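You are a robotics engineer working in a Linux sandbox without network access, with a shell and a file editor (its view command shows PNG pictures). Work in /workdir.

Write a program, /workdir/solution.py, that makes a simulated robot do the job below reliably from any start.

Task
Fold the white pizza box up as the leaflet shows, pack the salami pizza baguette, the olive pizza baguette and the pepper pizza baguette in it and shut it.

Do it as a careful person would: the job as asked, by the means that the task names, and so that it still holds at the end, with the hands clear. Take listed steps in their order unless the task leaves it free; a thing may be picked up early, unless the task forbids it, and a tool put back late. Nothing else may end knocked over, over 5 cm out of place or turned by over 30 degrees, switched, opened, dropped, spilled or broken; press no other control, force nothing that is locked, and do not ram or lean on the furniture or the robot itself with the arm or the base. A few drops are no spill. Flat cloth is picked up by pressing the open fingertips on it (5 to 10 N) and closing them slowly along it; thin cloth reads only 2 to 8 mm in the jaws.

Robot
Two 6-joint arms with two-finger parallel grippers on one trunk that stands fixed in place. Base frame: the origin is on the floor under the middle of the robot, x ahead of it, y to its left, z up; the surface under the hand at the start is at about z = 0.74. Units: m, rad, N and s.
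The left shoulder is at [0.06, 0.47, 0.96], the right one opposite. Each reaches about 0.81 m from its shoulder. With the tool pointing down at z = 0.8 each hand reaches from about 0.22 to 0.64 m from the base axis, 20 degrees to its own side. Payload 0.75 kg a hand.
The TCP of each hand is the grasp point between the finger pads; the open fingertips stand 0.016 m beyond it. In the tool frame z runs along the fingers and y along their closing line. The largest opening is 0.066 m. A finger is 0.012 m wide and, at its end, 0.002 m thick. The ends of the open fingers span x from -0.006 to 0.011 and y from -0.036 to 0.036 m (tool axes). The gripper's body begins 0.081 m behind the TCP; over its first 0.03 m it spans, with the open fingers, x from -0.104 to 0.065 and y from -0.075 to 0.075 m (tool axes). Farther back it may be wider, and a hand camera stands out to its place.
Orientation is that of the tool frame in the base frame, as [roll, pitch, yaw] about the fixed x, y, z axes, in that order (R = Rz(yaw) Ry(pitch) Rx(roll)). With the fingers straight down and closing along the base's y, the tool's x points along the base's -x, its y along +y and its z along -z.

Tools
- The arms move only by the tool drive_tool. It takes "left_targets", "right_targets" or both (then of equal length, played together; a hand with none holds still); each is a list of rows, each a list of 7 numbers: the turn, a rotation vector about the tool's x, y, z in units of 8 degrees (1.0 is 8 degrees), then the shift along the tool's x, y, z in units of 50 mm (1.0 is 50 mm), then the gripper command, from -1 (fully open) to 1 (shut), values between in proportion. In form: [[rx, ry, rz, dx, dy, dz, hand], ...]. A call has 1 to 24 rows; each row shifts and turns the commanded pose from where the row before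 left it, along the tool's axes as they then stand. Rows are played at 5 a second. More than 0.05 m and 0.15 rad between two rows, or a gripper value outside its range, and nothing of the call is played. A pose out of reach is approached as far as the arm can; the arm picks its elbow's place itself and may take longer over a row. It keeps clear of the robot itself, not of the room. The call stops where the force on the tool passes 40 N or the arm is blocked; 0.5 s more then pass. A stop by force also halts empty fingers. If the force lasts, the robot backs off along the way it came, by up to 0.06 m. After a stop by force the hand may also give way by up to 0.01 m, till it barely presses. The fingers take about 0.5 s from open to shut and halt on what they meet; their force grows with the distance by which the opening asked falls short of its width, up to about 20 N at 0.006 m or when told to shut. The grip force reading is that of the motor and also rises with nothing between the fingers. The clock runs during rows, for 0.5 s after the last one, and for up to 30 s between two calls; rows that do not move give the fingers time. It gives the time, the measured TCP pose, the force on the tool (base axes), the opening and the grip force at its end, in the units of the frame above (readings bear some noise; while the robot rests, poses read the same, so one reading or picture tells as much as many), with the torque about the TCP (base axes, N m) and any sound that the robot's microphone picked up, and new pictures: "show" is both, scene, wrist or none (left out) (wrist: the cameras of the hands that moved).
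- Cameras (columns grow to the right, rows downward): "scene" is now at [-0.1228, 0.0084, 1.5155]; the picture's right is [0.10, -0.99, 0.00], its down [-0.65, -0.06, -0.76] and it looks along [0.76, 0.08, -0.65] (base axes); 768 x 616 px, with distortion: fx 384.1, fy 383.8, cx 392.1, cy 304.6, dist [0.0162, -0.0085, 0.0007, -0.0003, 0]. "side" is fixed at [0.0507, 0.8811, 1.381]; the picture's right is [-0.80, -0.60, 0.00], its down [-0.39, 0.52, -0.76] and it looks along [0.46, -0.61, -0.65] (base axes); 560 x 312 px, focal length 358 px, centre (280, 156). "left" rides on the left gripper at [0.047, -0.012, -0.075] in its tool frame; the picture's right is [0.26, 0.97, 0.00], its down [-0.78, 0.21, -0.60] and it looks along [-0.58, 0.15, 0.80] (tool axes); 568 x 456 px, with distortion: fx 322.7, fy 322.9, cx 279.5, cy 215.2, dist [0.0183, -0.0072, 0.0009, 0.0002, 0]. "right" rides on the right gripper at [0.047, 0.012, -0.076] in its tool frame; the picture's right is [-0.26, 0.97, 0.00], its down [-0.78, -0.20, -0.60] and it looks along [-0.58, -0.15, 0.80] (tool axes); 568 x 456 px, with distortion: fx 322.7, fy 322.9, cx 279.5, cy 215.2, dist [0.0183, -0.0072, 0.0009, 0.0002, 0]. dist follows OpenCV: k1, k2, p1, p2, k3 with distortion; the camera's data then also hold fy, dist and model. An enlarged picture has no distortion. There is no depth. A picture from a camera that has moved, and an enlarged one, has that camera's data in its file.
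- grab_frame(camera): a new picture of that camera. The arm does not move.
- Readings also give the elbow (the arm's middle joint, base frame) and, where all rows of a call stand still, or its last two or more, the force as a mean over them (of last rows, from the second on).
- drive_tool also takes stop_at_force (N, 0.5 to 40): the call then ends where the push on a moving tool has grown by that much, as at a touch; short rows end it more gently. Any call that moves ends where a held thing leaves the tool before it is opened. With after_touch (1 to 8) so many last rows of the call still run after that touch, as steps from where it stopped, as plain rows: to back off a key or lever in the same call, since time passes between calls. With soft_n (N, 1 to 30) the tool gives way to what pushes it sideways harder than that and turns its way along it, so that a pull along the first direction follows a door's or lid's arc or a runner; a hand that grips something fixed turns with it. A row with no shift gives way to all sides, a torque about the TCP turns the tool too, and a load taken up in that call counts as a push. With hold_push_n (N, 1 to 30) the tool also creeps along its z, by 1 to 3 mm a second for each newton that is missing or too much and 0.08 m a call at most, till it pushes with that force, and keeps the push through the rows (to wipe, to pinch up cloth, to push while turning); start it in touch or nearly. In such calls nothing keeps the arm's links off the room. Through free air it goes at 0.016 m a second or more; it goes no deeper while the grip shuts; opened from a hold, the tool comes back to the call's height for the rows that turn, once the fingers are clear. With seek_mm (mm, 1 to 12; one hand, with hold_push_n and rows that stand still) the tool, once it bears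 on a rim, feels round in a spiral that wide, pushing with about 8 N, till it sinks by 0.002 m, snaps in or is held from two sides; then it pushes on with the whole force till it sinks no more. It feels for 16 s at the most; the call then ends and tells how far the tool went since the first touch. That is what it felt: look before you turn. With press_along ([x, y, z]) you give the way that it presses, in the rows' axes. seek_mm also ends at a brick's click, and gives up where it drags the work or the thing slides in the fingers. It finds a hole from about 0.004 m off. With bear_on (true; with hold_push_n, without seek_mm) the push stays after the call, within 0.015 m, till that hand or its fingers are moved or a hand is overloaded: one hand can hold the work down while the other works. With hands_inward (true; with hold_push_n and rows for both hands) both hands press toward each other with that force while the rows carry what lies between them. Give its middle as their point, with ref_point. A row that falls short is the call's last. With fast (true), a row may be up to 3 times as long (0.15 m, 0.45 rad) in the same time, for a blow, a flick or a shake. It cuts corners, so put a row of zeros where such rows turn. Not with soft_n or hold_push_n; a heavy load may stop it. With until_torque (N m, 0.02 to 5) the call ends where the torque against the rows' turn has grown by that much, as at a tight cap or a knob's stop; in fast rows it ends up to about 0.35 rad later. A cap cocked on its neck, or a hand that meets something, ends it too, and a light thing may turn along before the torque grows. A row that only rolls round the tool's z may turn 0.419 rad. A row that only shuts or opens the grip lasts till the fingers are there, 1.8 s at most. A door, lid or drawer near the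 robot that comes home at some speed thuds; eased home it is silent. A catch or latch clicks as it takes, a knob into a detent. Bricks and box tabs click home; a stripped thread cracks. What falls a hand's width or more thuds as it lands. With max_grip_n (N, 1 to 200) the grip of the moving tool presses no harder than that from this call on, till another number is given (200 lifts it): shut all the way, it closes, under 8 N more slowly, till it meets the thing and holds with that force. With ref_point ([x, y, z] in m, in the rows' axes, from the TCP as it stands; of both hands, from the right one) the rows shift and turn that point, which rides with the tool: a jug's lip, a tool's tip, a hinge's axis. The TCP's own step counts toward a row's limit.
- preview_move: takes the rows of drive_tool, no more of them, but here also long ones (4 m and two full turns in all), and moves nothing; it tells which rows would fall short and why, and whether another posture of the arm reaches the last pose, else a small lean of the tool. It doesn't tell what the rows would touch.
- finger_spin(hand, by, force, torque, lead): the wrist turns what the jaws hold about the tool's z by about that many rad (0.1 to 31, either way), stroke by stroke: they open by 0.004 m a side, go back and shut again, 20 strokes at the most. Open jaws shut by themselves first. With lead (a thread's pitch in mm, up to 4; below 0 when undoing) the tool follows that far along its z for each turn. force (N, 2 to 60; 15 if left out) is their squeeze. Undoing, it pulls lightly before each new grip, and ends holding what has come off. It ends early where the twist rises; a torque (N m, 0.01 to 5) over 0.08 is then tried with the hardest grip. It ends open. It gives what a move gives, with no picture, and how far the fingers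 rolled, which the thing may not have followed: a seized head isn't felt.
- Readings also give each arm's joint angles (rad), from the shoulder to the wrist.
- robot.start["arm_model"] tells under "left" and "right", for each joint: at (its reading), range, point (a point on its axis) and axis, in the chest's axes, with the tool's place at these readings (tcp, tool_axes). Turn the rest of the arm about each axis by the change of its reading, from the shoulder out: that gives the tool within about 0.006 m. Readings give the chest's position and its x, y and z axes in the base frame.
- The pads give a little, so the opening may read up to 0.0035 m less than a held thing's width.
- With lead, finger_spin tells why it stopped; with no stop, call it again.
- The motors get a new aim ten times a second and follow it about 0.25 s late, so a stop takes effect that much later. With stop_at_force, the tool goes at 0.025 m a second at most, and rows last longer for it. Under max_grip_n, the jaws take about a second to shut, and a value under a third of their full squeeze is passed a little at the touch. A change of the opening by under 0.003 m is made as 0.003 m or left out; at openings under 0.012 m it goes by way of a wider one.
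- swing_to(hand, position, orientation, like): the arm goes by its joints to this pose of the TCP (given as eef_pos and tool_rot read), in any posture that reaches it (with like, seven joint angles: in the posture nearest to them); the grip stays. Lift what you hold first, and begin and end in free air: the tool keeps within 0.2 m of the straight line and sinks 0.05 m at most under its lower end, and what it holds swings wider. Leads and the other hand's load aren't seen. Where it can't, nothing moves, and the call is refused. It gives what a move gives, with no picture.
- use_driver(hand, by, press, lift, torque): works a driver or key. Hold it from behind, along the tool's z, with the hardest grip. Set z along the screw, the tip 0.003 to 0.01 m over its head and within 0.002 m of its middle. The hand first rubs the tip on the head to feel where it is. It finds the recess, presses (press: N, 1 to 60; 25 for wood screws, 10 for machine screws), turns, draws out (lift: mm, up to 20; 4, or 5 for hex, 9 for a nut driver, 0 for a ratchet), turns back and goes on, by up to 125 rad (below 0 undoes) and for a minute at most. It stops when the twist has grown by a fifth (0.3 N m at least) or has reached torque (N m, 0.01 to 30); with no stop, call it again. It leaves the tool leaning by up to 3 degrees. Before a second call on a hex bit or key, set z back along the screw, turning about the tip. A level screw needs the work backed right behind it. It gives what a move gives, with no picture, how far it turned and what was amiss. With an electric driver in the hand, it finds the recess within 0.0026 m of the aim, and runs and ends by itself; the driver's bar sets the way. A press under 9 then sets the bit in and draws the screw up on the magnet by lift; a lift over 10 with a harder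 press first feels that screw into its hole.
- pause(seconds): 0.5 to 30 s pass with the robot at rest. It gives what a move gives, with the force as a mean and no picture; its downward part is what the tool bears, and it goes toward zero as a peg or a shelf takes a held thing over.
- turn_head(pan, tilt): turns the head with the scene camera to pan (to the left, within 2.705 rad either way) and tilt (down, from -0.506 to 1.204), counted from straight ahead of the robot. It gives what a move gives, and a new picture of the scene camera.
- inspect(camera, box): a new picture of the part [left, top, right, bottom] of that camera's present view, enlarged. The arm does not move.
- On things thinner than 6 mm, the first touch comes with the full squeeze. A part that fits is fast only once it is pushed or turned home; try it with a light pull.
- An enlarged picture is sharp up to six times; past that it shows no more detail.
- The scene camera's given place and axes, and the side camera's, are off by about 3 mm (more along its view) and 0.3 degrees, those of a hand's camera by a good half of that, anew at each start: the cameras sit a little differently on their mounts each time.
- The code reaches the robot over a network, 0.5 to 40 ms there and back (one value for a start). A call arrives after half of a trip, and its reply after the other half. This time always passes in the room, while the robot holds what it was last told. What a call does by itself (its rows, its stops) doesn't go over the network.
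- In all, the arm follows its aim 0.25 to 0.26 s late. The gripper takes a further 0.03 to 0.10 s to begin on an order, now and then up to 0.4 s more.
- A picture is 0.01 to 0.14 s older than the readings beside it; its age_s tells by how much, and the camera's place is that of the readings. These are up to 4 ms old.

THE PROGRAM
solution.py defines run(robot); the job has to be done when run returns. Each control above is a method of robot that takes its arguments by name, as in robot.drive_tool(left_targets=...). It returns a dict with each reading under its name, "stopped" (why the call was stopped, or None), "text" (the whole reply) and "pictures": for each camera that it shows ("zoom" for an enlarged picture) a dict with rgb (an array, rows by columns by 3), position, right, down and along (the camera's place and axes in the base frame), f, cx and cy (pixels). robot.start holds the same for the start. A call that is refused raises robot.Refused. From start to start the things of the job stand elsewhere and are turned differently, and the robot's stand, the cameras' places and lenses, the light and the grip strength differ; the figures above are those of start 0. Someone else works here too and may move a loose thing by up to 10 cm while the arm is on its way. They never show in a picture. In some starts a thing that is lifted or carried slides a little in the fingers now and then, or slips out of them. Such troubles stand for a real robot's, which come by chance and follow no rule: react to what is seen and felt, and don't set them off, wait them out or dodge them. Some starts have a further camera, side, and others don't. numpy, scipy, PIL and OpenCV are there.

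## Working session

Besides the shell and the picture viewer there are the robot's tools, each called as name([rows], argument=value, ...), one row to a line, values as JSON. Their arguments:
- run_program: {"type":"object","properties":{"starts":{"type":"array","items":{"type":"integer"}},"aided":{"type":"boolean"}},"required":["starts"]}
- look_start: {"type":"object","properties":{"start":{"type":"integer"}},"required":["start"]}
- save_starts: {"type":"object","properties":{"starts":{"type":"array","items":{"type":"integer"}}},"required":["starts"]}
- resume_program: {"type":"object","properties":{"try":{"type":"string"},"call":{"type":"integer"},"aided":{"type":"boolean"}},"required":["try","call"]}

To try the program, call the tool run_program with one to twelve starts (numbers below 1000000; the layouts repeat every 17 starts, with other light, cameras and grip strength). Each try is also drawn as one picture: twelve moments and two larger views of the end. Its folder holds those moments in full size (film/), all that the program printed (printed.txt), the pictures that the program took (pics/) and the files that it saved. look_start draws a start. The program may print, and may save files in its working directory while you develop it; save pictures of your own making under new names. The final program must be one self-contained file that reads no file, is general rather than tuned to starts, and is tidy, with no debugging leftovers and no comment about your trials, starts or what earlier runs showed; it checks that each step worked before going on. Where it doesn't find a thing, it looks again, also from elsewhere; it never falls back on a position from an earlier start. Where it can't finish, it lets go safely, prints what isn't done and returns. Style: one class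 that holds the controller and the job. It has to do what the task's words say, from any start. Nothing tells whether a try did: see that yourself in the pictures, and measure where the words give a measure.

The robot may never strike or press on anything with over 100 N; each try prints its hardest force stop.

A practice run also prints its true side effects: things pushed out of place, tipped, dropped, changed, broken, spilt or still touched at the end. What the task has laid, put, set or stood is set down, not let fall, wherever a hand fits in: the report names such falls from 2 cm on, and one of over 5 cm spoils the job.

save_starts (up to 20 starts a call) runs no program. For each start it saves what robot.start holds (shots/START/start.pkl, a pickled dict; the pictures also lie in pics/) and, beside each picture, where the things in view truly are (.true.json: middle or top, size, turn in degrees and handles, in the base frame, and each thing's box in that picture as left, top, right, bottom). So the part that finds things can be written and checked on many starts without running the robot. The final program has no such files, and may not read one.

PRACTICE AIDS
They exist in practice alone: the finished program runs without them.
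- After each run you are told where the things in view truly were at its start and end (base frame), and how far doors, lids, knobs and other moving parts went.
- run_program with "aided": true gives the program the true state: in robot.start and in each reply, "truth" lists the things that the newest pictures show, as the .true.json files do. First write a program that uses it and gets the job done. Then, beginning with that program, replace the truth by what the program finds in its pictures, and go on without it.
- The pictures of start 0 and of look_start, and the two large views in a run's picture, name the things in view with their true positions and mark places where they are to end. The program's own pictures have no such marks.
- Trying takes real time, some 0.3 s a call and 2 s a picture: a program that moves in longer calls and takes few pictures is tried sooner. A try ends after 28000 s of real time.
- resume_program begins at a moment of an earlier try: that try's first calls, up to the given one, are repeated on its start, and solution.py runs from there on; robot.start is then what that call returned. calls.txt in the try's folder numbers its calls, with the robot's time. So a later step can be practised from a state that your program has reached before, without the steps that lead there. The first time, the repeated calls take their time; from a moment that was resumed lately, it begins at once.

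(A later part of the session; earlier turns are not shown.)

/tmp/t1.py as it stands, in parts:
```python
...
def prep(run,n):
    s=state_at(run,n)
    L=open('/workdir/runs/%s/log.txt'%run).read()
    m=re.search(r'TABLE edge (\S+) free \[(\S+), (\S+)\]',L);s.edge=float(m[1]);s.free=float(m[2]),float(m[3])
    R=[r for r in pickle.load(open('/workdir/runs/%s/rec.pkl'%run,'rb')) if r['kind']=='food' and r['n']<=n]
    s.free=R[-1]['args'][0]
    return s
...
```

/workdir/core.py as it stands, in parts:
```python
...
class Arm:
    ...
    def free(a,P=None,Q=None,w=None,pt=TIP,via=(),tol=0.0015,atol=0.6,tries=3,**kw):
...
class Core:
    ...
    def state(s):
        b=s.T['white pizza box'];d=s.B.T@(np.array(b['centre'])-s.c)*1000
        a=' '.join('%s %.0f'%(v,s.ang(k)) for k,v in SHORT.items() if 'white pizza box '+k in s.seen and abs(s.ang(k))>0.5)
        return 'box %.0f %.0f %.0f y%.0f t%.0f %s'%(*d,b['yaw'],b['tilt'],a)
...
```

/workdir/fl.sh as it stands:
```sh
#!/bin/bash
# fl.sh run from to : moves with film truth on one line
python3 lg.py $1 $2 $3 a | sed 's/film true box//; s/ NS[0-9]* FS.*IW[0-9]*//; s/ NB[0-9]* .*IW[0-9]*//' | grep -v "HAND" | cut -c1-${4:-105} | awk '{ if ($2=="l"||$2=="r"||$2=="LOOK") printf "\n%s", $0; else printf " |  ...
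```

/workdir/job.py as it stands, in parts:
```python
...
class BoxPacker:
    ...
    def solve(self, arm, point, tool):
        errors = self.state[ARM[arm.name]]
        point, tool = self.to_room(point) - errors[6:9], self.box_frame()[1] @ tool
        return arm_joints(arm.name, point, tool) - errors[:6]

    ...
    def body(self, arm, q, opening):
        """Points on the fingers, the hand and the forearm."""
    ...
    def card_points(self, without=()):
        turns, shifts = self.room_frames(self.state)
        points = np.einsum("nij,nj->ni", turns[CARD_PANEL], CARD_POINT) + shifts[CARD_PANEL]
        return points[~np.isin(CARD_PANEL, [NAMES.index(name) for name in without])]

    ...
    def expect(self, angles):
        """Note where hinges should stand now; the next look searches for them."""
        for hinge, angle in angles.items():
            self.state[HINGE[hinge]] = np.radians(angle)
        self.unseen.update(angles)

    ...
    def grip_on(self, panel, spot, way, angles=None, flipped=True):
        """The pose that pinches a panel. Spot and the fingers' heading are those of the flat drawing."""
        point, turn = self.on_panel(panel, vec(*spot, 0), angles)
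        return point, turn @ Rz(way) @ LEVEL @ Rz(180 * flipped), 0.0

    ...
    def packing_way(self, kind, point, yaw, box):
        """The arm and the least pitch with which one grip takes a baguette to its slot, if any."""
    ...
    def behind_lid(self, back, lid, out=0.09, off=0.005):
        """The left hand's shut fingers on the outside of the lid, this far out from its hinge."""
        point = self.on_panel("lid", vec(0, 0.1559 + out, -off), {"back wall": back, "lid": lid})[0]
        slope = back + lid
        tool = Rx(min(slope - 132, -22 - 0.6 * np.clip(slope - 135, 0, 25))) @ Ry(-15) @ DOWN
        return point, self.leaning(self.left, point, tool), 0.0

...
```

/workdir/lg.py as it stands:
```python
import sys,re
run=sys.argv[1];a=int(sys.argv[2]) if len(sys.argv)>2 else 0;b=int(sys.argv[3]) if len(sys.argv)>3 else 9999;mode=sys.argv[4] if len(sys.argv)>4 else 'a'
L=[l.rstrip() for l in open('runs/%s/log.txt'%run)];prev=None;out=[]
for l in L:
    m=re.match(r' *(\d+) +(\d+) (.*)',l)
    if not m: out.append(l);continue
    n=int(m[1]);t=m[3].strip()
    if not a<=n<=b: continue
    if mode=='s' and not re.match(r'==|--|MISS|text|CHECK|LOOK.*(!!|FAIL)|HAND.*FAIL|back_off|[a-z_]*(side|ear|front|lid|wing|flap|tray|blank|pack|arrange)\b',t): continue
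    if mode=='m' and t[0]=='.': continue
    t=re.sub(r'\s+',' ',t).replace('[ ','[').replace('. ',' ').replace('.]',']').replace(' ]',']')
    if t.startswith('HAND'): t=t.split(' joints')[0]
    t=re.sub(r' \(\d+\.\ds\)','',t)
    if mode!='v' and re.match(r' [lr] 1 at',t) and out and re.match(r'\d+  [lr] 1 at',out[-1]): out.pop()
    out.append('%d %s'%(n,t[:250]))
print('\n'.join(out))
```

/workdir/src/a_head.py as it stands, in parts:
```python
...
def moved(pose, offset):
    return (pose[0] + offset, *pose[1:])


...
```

View /tmp/ev.png

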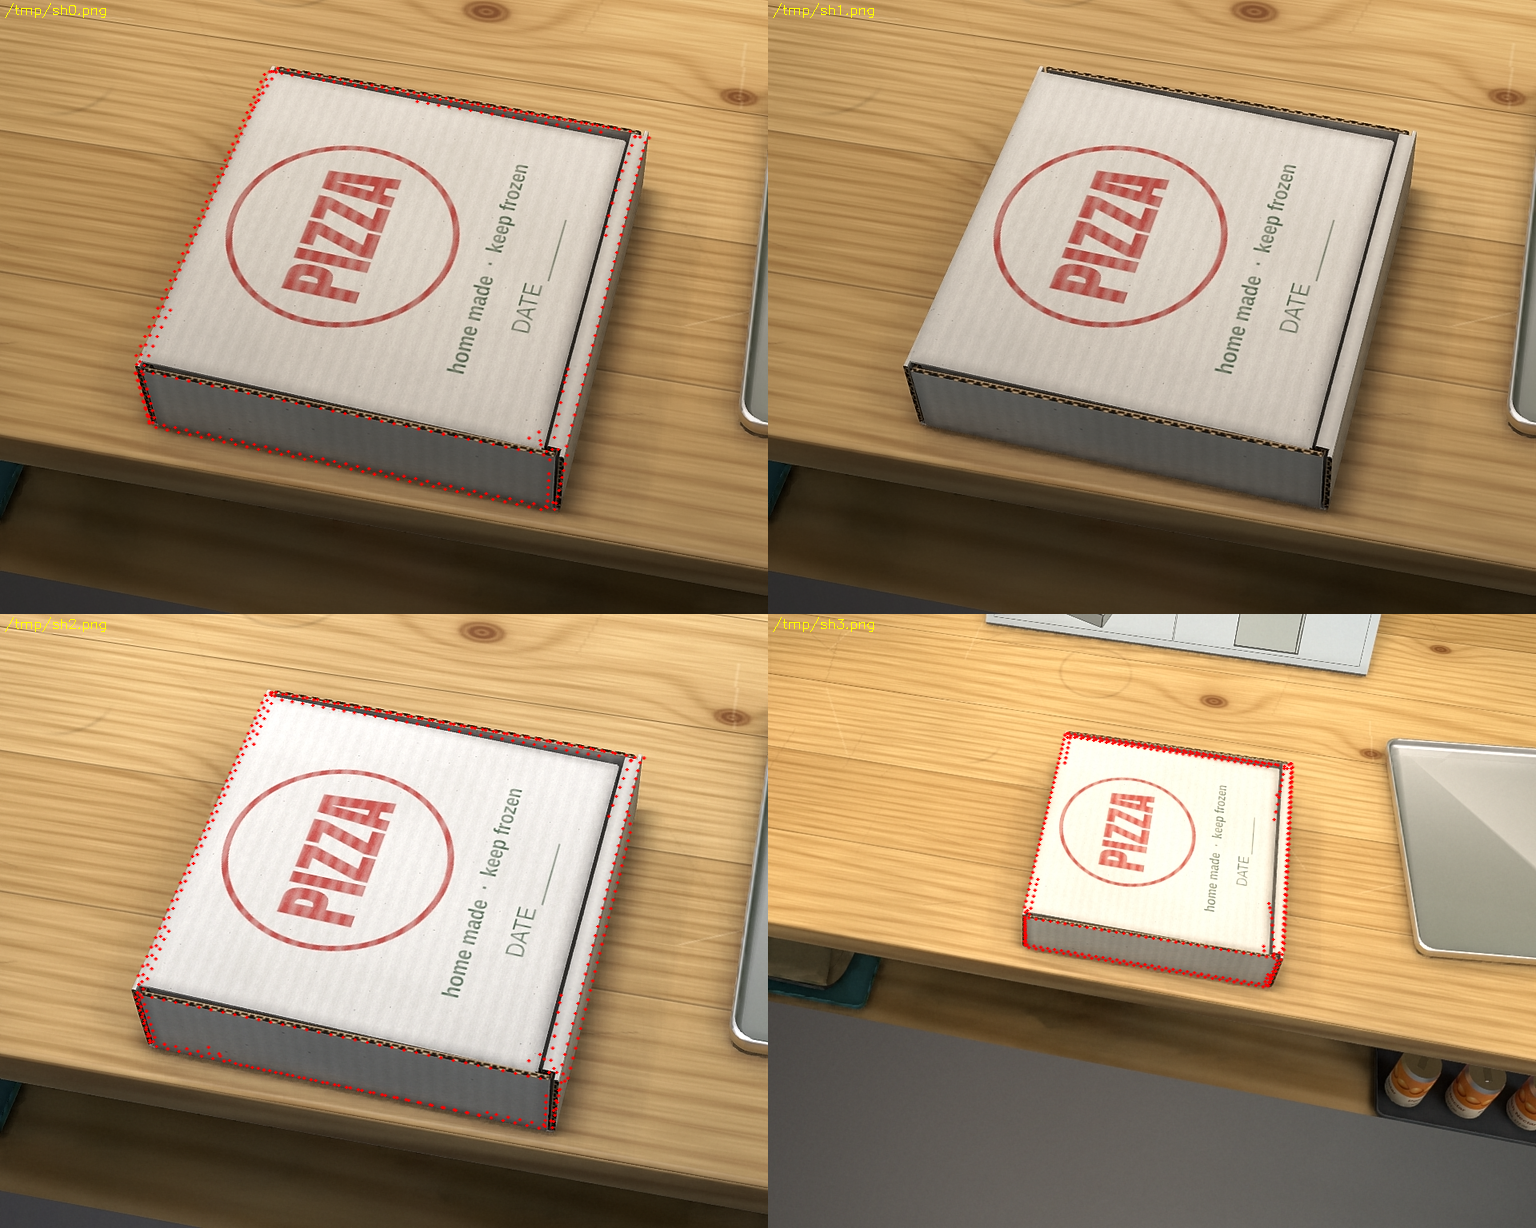

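```bash
cd /tmp && cat st.py | head -20; cat > /tmp/t7.py <<'E'
from t1 import *
s=prep('066_start41',614);print(s.edge,s.free,s.state[BOX]*1000,np.degrees(s.state[ARM['left'][:6]]),s.state[ARM['left'][6:9]]*1000)
z=s.state[BOX[2]]
food={'salami':(vec(.427,-.046,z),88),'pepper':(vec(.587,-.068,z),84),'olive':(vec(.507,-.058,z),84)}
for sx in (0,-.04,-.073,-.1):
  for sy in (0,.04,.08,.12):
    sh=vec(sx,sy,0);box=vec(.415,s.free[0]+sy+.122,z,0)
    print(sh[:2]*1000,box[:2]*1000,[(lambda w:w and (w[0].name[0],w[1]))(s.packing_way(k,p+sh+(.008,0,0),y,box+(.008,0,0,0))) for k,(p,y) in food.items()])
E
python3 t7.py
```

```text
import sys;sys.path.insert(0,'/workdir')
from ev import *
def state_at(run,n):
    R=[r for r in pickle.load(open('/workdir/runs/%s/rec.pkl'%run,'rb')) if r['kind'] in('box','hand') and r['n']<=n];r=R[-1]
    s=Off(SimpleNamespace(start={**r['reading'],'pictures':{'scene':None}}));s.state[:]=r['state']
    for a,(q,w) in zip(s.arms,r['aims']): a.aim,a.opening=q,w
    return s
0.34 (np.float64(0.05561532750788939), np.float64(0.7520970800626053)) [429. 172. 740.  53.] [-0.  0.  0. -0.  1.  3.] [-2.  0.  1.]
[0. 0.] [415. 178.] [('l', 26), None, None]
[ 0. 40.] [415. 218.] [('l', 10), None, None]
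[ 0. 80.] [415. 258.] [('l', 0), None, None]
[  0. 120.] [415. 298.] [('l', 0), None, ('l', 18)]
[-40.   0.] [415. 178.] [('l', 10), None, None]
[-40.  40.] [415. 218.] [('l', 0), None, ('l', 26)]
[-40.  80.] [415. 258.] [('l', 0), None, ('l', 18)]
[-40. 120.] [415. 298.] [('l', 0), None, ('l', 0)]
[-73.   0.] [415. 178.] [('l', 10), None, None]
[-73.  40.] [415. 218.] [('l', 0), None, ('l', 18)]
[-73.  80.] [415. 258.] [('l', 0), None, ('l', 10)]
[-73. 120.] [415. 298.] [('l', 0), ('l', 26), ('l', 0)]
[-100.    0.] [415. 178.] [('l', 0), None, ('l', 26)]
[-100.   40.] [415. 218.] [('l', 0), None, ('l', 10)]
[-100.   80.] [415. 258.] [('l', 0), ('l', 26), ('l', 0)]
[-100.  120.] [415. 298.] [('l', 0), ('l', 10), ('l', 0)]
```

```bash
cd /workdir && python3 lg.py 066_start35 0 999 a | awk '/MISS the lid catches/{p=1} p' | grep -v " [lr] 1 at" | sed 's/|NS.*IW [0-9]*\/[0-9?]*/|/; s/ F \[/ [/; s/the commanded.*//; s/NB90.*IW[0-9]*//' | cut -c1-140 | head -56
```

```text
768 MISS the lid catches < check_place < push_lid < shut_lid
768 back_off
769  l 3 at [13.2 46.4 114.9] off [13.2 12.7 10.8] 2.8° w 17.3/18 [-2 15 16] max_grip_n
770  l 6 at [-19.9 66.6 159.4] off [-1.7 -0.1 -3.7] 0.2° w 18.0/18 [8 -4 -4]
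771  r 3 at [-20.8 -113.4 36.8] off [-0.8 0.6 1.8] 0.6° w 18.0/18 [2 -0 -5] max_grip_n
772  r 6 at [-23.6 -157.6 87.7] off [-3.6 1.4 -0.9] 0.5° w 18.0/18 [8 11 -4]
773  l 20 at [-92.8 406.5 314.9] off [0.2 1 3.8] 0.5° w 29.9/30 [-3 -2 -2]
775  r 28 at [-125.6 -796.5 311.1] off [-0.6 0.8 0.5] 0.2° w 29.9/30 [8 -4 3]
775 find_box
777 LOOK ok 0.80 box [411 198] 1.9 err [-0.9 -1.6] -0.1 | BW 41/38 LID 17/19 NW 73/78 FWi 91/86 FL 83/84
778 LOOK ok 0.77 box [410 196] 1.9 err [-1.6 -3] -0.1 | BW 39/38 LID 18/19 NW 76/78 FWi 87/86 FL 84/84
778 shut_lid
778 -- -1 fold the near wing in
778 fold_wing near
778 -- -1 raise the lid
778 hold_box [410 192]
778 approach right [-106 -45 28]
780  r 36 at [-107.5 -83.1 64.9] off [-1 2.2 -0.6] 0.5° w 29.9/30 [-5 -10 3]
781 LOOK ok 0.80 box [410 196] 1.9 err [-2.2 -3.1] -0.1 | BW 39/38 LID 18/? NW 77/? FWi 86/? FL 83/84
782 HAND right ok 0.77 tip moved [1.4 0 -0.8]
784 film true box [412 199] 2.0 NS89 FS89  BW38 FL84
785  r 5 at [-104.9 -44.4 29.3] off [1.6 0.6 1.3] 0.7° w 29.9/30 [-5 -12 7]
786 film true box [412 199] 2.0 NS89 FS89  BW38 FL84
788 film true box [412 199] 2.0 NS89 FS89  BW38 FL84
790 film true box [412 199] 2.0 NS89 FS89  BW38 FL84
792 film true box [412 199] 2.0 NS89 FS89  BW38 FL84
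792 pinch right
793  r 5 at [-105.9 -44.1 29.7] off [0.6 0.9 1.7] 0.4° w 2.2/0 [2 0 8]
794 film true box [413 196] 0.0 NS91 FS89  BW38 FL84
796 film true box [413 196] -0.1 NS91 FS89  BW38 FL84
797 LOOK ok 0.79 box [411 193] -0.4 err [-2.7 -3.4] -0.2 | BW 39/38 LID 17/? NW 77/? FWi 87/? FL 83/84
797 approach left [-107 217 183]
798  l 23 at [-114.1 221.9 237.8] off [-1 -1.6 -0] 0.1° w 38.9/40 [-2 0 2]
799 LOOK ok 0.78 box [412 194] -0.8 err [-2.5 -3.1] -0.2 | BW 40/38 LID 17/19 NW 77/78 FWi 87/? FL 83/84
800 HAND left ok 0.75 tip moved [0.1 -0.3 -0]
802 film true box [414 197] -0.7 NS91  BW38 LID19 NW78 FL84
803  l 5 at [-107.6 216.7 183.8] off [-0.5 -0.7 0.4] 0.3° w 38.9/40 [1 2 4]
804 film true box [414 197] -0.7 NS91  BW36 LID18 NW78 FL84
804 pinch left
805  l 5 at [-108.2 216.7 182.4] off [-1.1 -0.7 -1.1] 0.2° w 1.8/0 [-4 2 2]
806 film true box [415 197] -0.7 NS91  BW34 LID20 NW77 FL84
806 crease left 76.7 150 95 40
807 text: stopped in row 16 (left hand): the held thing left the tool; 
807  l 19 at [-83 221.3 181.6] off [0 0 0] 0.0° w 0.0/0 [5 0 2]
808 film true box [422 194] -1.9 NS89  BW32 LID-4 NW83 FL84
808 MISS the arm was stopped: stopped in row 16 (left hand): the held thing left the tool; 
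808 back_off
810  l 3 at [-83 221.3 181.5] off [0.1 0 -0.1] 0.0° w 18.0/18 [0 -0 -3] max_grip_n
811 film true box [422 194] -1.9 NS89  BW32 LID-4 NW83 FL84
812  l 6 at [-60.7 236.1 247.6] off [-0.1 -0 1.4] 0.3° w 18.0/18 [-9 -1 -2]
813 film true box [422 194] -1.9 NS89  BW32 LID-4 NW83 FL84
814  r 3 at [-99.7 -43.9 30.5] off [6.5 3.3 5.5] 1.4° w 20.2/20 [-1 -0 2] max_grip_n
815 film true box [422 194] -2.1 NS89  BW32 LID-4 NW83 FL84
816  r 6 at [-98.7 -97.2 83.9] off [5.1 1.1 11.1] 1.5° w 20.2/20 [6 11 -7]
817 film true box [422 194] -2.2 NS89  LID-4 NW83 FL84
818  l 22 at [-107.3 407.5 313.9] off [-1.4 1.2 2.8] 0.5° w 29.9/30 [0 -1 2]
```

```bash
cd /workdir && for n in 34 35 36 37 38 39 40 41 42 43 44 46; do python3 lg.py 066_start$n 0 999 s | awk '/== 4/{exit} /MISS/' | sed 's/the commanded pose is now the measured one//; s/the arm was stopped: //; s/< play //g; s/^/'$n': /' | cut -c1-170; done; grep -h MISS runs/066_start41/log.txt | sed -n 4,5p | sed 's/.*measured one//'; python3 lg.py 066_start41 270 326 a | grep -v " [lr] 1 at\|HAND" | sed 's/ F \[/ [/; s/the commanded.*//' | cut -c1-120 | grep -B9 "MISS" | head -30
```

```text
34: 100 MISS the left hand doesn't hold the card < check_pinch < pinch < crease_side < raise_side
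34: 221 MISS stopped in row 2 (left hand): the held thing left the tool;  < set_jaws < pinch < crease_side < raise_side
35: 94 MISS stopped in row 8 (left hand): the held thing left the tool;  < follow < crease < crease_side < raise_side
35: 137 MISS the left hand doesn't hold the card < check_pinch < pinch < crease_side < raise_side
35: 258 MISS stopped in row 7 (left hand): the held thing left the tool;  < follow < crease_side < raise_side
36: 99 MISS stopped in row 4 (left hand): the held thing left the tool;  < follow < crease < crease_side < raise_side
36: 209 MISS stopped in row 14 (left hand): the held thing left the tool;  < follow < roll_wall < raise_side
36: 240 MISS the left hand doesn't hold the card < check_pinch < pinch < crease_side < raise_side
36: 272 MISS stopped in row 5 (left hand): the held thing left the tool;  < carry < crease_side < raise_side
36: 290 MISS stopped in row 8 (left hand): the held thing left the tool;  < follow < roll_wall < raise_side
37: 123 MISS the left hand doesn't hold the card < check_pinch < pinch < crease_side < raise_side
37: 236 MISS stopped in row 15 (left hand): the held thing left the tool;  < follow < roll_wall < raise_side
37: 252 MISS stopped in row 16 (left hand): the held thing left the tool;  < follow < roll_wall < raise_side
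37: 270 MISS stopped in row 13 (left hand): the held thing left the tool;  < follow < roll_wall < raise_side
37: 305 MISS stopped in row 6 (left hand): the held thing left the tool;  < follow < crease < crease_side < raise_side
38: 114 MISS the left hand doesn't hold the card < check_pinch < pinch < crease_side < raise_side
39: 114 MISS stopped in row 7 (left hand): the held thing left the tool;  < follow < crease < crease_side < raise_side
39: 156 MISS the left hand doesn't hold the card < check_pinch < pinch < crease_side < raise_side
40: 160 MISS stopped in row 17 (left hand): the held thing left the tool;  < follow < roll_wall < raise_side
40: 191 MISS the left hand doesn't hold the card < check_pinch < pinch < crease_side < raise_side
40: 223 MISS the left hand doesn't hold the card < check_pinch < pinch < crease_side < raise_side
41: 97 MISS the left hand doesn't hold the card < check_pinch < pinch < crease_side < raise_side
41: 138 MISS the left hand doesn't hold the card < check_pinch < pinch < crease_side < raise_side
41: 183 MISS the left hand doesn't hold the card < check_pinch < pinch < crease_side < raise_side
41: 289 MISS stopped in row 14 (left hand): the held thing left the tool;  < follow < roll_wall < raise_side
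41: 325 MISS stopped in row 4 (left hand): the held thing left the tool;  < follow < crease < crease_side < raise_side
44: 91 MISS the left hand doesn't hold the card < check_pinch < pinch < crease_side < raise_side
 < play < play < follow < roll_wall < raise_side
 < play < play < follow < crease < crease_side < raise_side
278 approach left [131 -37 8] [131 -37 73]
279  l 23 at [131.8 -38 73.5] off [0.8 -0.6 0.5] 0.3° w 59.9/60 [-12 6 2]
280 LOOK ok 1.00 box [412 287] -3.2 err [-4.9 2.3] 0.0 |NS 83/83 FS 30/32
283  l 6 at [128.8 -38.2 6.3] off [-2.2 -0.8 -1.7] 0.4° w 59.9/60 [0 0 4]
286 press_down left 6
287  l 10 at [135.1 -38.1 3.6] off [4.1 -0.7 -4.4] 1.5° w 60.6/60 [-0 0 11] hold_push_n
288  l 8 at [132.5 -39 3.9] off [8.2 -1.7 -4.1] 2.5° w 39.8/39 [-4 2 6] hold_push_n max_grip_n
289 text: stopped in row 14 (left hand): the held thing left the tool; 
289  l 22 at [127 -39.7 14.9] off [0 0 0] 0.0° w 38.9/39 [-6 4 2] hold_push_n
289 MISS the arm was stopped: stopped in row 14 (left hand): the held thing left the tool; 
--
320 pinch left
321  l 5 at [106.9 -43 30.2] off [1.9 -0.2 1.2] 0.6° w 7.0/0 [12 -6 0]
322  l 5 at [106.8 -42.8 30.5] off [1.8 0 1.5] 0.4° w 5.2/0 [10 -5 -0]
323  l 5 at [106 -42.8 30.9] off [1 0 1.9] 0.3° w 4.8/0 [6 -2 0]
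323 carry [410 286]
324  l 4 at [110.7 -38.3 30.9] off [1 -0.4 -0.1] 0.7° w 4.3/0 [-11 4 5]
324 crease left 90 144 86 30
325 text: stopped in row 4 (left hand): the held thing left the tool; 
325  l 14 at [100.2 -41.3 26.9] off [0 0 0] 0.0° w 0.0/0 [-2 2 0]
325 MISS the arm was stopped: stopped in row 4 (left hand): the held thing left the tool; 
```

```bash
cd /tmp && cat > /tmp/t8.py <<'E'
from t1 import *
s=prep('066_start40',715);print(s.state[BOX]*1000)
s.state[BOX]=(.415,.17,.74,0)
for way,y in((47,-.045),(55,-.04),(60,-.03)):
  p=s.grip_on("near side",(-0.133,y),way,{"near side":87});q=s.solve(s.right,*p[:2]);s.right.aim=q;s.right.opening=0
  print(way,np.degrees(q))
  for lid in (37,41,44,47,50):
    s.expect({'back wall':90,'lid':lid,'flap':84,'near wing':86,'far wing':86})
    l=s.behind_lid(90,lid);s.left.aim=s.solve(s.left,*l[:2])
    out=[]
    for name in('lid','flap','near wing'):
        P=s.card_points([n for n in NAMES if n!=name]);t=cKDTree(P)
        out.append('%s %.0f/%.0f'%(name,t.query(s.body(s.right,q,0))[0].min()*1000,min(t.query(s.body(s.right,s.solve(s.right,*moved(p,-b*p[1][:,2])[:2]),.024))[0].min() for b in(0,.02,.04,.06,.09))*1000))
    print('  ',lid,out,'hands %.0f'%(cKDTree(s.body(s.left,s.left.aim,0)).query(s.body(s.right,q,0))[0].min()*1000))
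E
python3 t8.py; cd /workdir; ./fl.sh 066_start35 745 768 | tail -14
```

```text
[415. 171. 740. -13.]
47 [ 62.  50.  80.  73.  18. -94.]
   37 ['lid 48/48', 'flap 13/13', 'near wing 13/13'] hands 94
   41 ['lid 34/34', 'flap 7/7', 'near wing 10/10'] hands 89
   44 ['lid 24/24', 'flap 7/7', 'near wing 8/8'] hands 84
   47 ['lid 14/14', 'flap 7/7', 'near wing 6/6'] hands 82
   50 ['lid 5/5', 'flap 5/5', 'near wing 3/3'] hands 81
55 [  61.   51.   83.  105.   21. -126.]
   37 ['lid 61/61', 'flap 23/23', 'near wing 28/28'] hands 106
   41 ['lid 47/47', 'flap 11/11', 'near wing 23/23'] hands 101
   44 ['lid 36/36', 'flap 6/6', 'near wing 21/21'] hands 96
   47 ['lid 25/25', 'flap 5/5', 'near wing 19/19'] hands 94
   50 ['lid 15/15', 'flap 4/4', 'near wing 16/16'] hands 93
60 [  61.   53.   83.  117.   25. -138.]
   37 ['lid 64/64', 'flap 26/26', 'near wing 31/31'] hands 110
   41 ['lid 50/50', 'flap 13/13', 'near wing 24/24'] hands 104
   44 ['lid 39/39', 'flap 7/7', 'near wing 22/22'] hands 99
   47 ['lid 29/29', 'flap 5/5', 'near wing 20/20'] hands 97
   50 ['lid 18/18', 'flap 4/4', 'near wing 18/18'] hands 96

745  l 1 at [1.1 263.6 127.3] off [1.1 0.3 -0.5] 0.4° w 0.0/0 F [5 4 -8] | 746  [414 200] 1.5 NS91 LID16 NW86 FWi86 FL84
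747  l 14 at [0.5 73.3 136.6] off [0.5 0.3 2] 0.4° w 0.0/0 F [-7 4 2] | 748  [415 200] 1.4 NS91 BW78 LID39 NW86 FWi86 FL84 | 748 push_lid 25 37 0.09
749  l 4 at [0.9 56 128.2] off [0.9 -0.3 2.4] 0.5° w 0.0/0 F [-7 4 2] | 750  [415 200] 1.4 NS91 BW86 LID41 NW86 FWi86 FL84 | 750 let_go right 0.024 0.09
751  r 3 at [-107.2 -45.6 31.1] off [-4.9 4.8 6.1] 1.0° w 23.4/24 F [-4 -3 10] max_grip_n | 752  [421 202] 3.5 NS91 BW87 LID41 NW86 FWi86 FL84
753  r 4 at [-106.6 -116.3 81.8] off [-5.6 -0.1 -4.6] 1.6° w 23.8/24 F [5 10 -6] | 754  [420 192] 4.2 NS91 BW84 LID40 NW86 FWi86 FL84
755  r 6 at [-22.6 -131 36.4] off [-2.6 -1 -3.6] 1.8° w 0.0/0 F [-7 -9 4] | 756  [420 192] 4.3 NF90 FF90 FW89 WT88 IW91 BW84 LID40 NW86 FWi86 FL84
757  r 4 at [-22 -117 28.9] off [-2 -3 -6.1] 1.8° w 0.0/0 F [-9 -13 3] | 758  [419 197] 3.2 NF90 FF90 FW89 WT88 IW91 BW86 LID39 NW86 FWi86 FL84
759  r 1 at [-22.6 -116.1 29.3] off [-2.6 -2.1 -5.7] 1.7° w 0.0/0 F [1 -2 -4] | 760  [419 197] 3.2 NF90 FF90 FW89 WT88 IW91 BW86 LID39 NW86 FWi86 FL84
761  r 1 at [-20 -114 31.7] off [0 0 -3.3] 0.5° w 0.0/0 F [8 6 -5] | 762  [418 199] 3.0 NF90 FF90 FW89 WT88 IW91 BW87 LID40 NW86 FWi86 FL84
763  r 1 at [-20.3 -113.5 34.7] off [-0.3 0.5 -0.3] 0.5° w 0.0/0 F [3 4 -6] | 764  [418 200] 2.7 NF90 FF90 FW89 WT88 IW91 BW87 LID40 NW86 FWi86 FL84 | 764 push_lid 3
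765  l 4 at [3.5 47.2 120.2] off [3.5 3.1 4.2] 0.6° w 0.0/0 F [-2 5 13] | 766  [419 199] 2.4 NF90 FF90 FW90 WT88 IW91 BW90 LID42 NW85 FWi86 FL84 | 766 push_lid 47 57
767  l 4 at [11 41.5 119.5] off [11 7.7 15.4] 2.6° w 0.0/0 F [-4 15 22] | 768  [425 195] 0.0 NF91 FF91 FW90 WT88 IW91 BW91 LID41 NW79 FWi86 FL84 | 768 MISS the lid c
```

```bash
cd /workdir && for n in 38 39 40 46; do echo $n $(python3 lg.py 066_start$n 0 1100 v | grep -A1 "push_lid" | grep " l " | sed 's/.*off //; s/ w .*F//; s/ [0-9.]*°//' | head -7 | tr '\n' ';'); done; cat rep.py; cat mk.sh
```

```text
38 [3.1 2.1 0.2] [-8 5 2];[3.3 2.4 1.7] [2 -0 4];[3.3 2.9 1.4] [2 -0 5];[4.2 0.4 2.9] [-6 6 4];[4 1.6 2.4] [-6 5 7];[-2.5 -0.2 -3.8] [-8 6 1];[-1.6 0.5 -3.3] [2 -1 4];
39 [2.1 0.5 2.9] [-6 4 2];[1.2 1.1 0.8] [2 0 5];[1.3 1.4 1.1] [0 0 5];[2.7 -0 2.5] [-5 6 4];[2.7 -0.8 1.7] [-6 6 4];
40 [-1.3 -0.8 -0.4] [-8 6 2];[-0.8 -1.7 1] [1 -1 5];[-0.6 -0.8 1] [2 0 5];[-0.2 -3 1.6] [-4 4 3];[0.1 -2.1 -0.3] [-5 6 4];
46 [-0.9 -0.2 -2.3] [-6 8 2];[5.5 2.9 4.6] [0 4 17];[15 6.4 15.3] [-2 15 24];[-1.7 1.3 -2.9] [-7 9 1];[-0.6 1 -2.1] [1 -0 7];[-0.7 1.9 -4.3] [1 -1 5];[-2.1 1 -4.8] [-6 10 3];
def rep(f,*pairs):
    f='/workdir/'+(f if f.endswith('.py') else 'src/'+{'a':'a_head','b':'b_move','c':'c_see','d':'d_fold','e':'e_pack'}[f]+'.py');s=open(f).read()
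    for a,b in zip(pairs[::2],pairs[1::2]):
        assert s.count(a)==1,(s.count(a),a)
        s=s.replace(a,b)
    open(f,'w').write(s)
#!/bin/bash
cd /workdir; cat src/a_head.py src/b_move.py src/c_see.py src/d_fold.py src/e_pack.py > job.py; python3 -m pyflakes job.py 2>/dev/null; python3 -c "import job"
```

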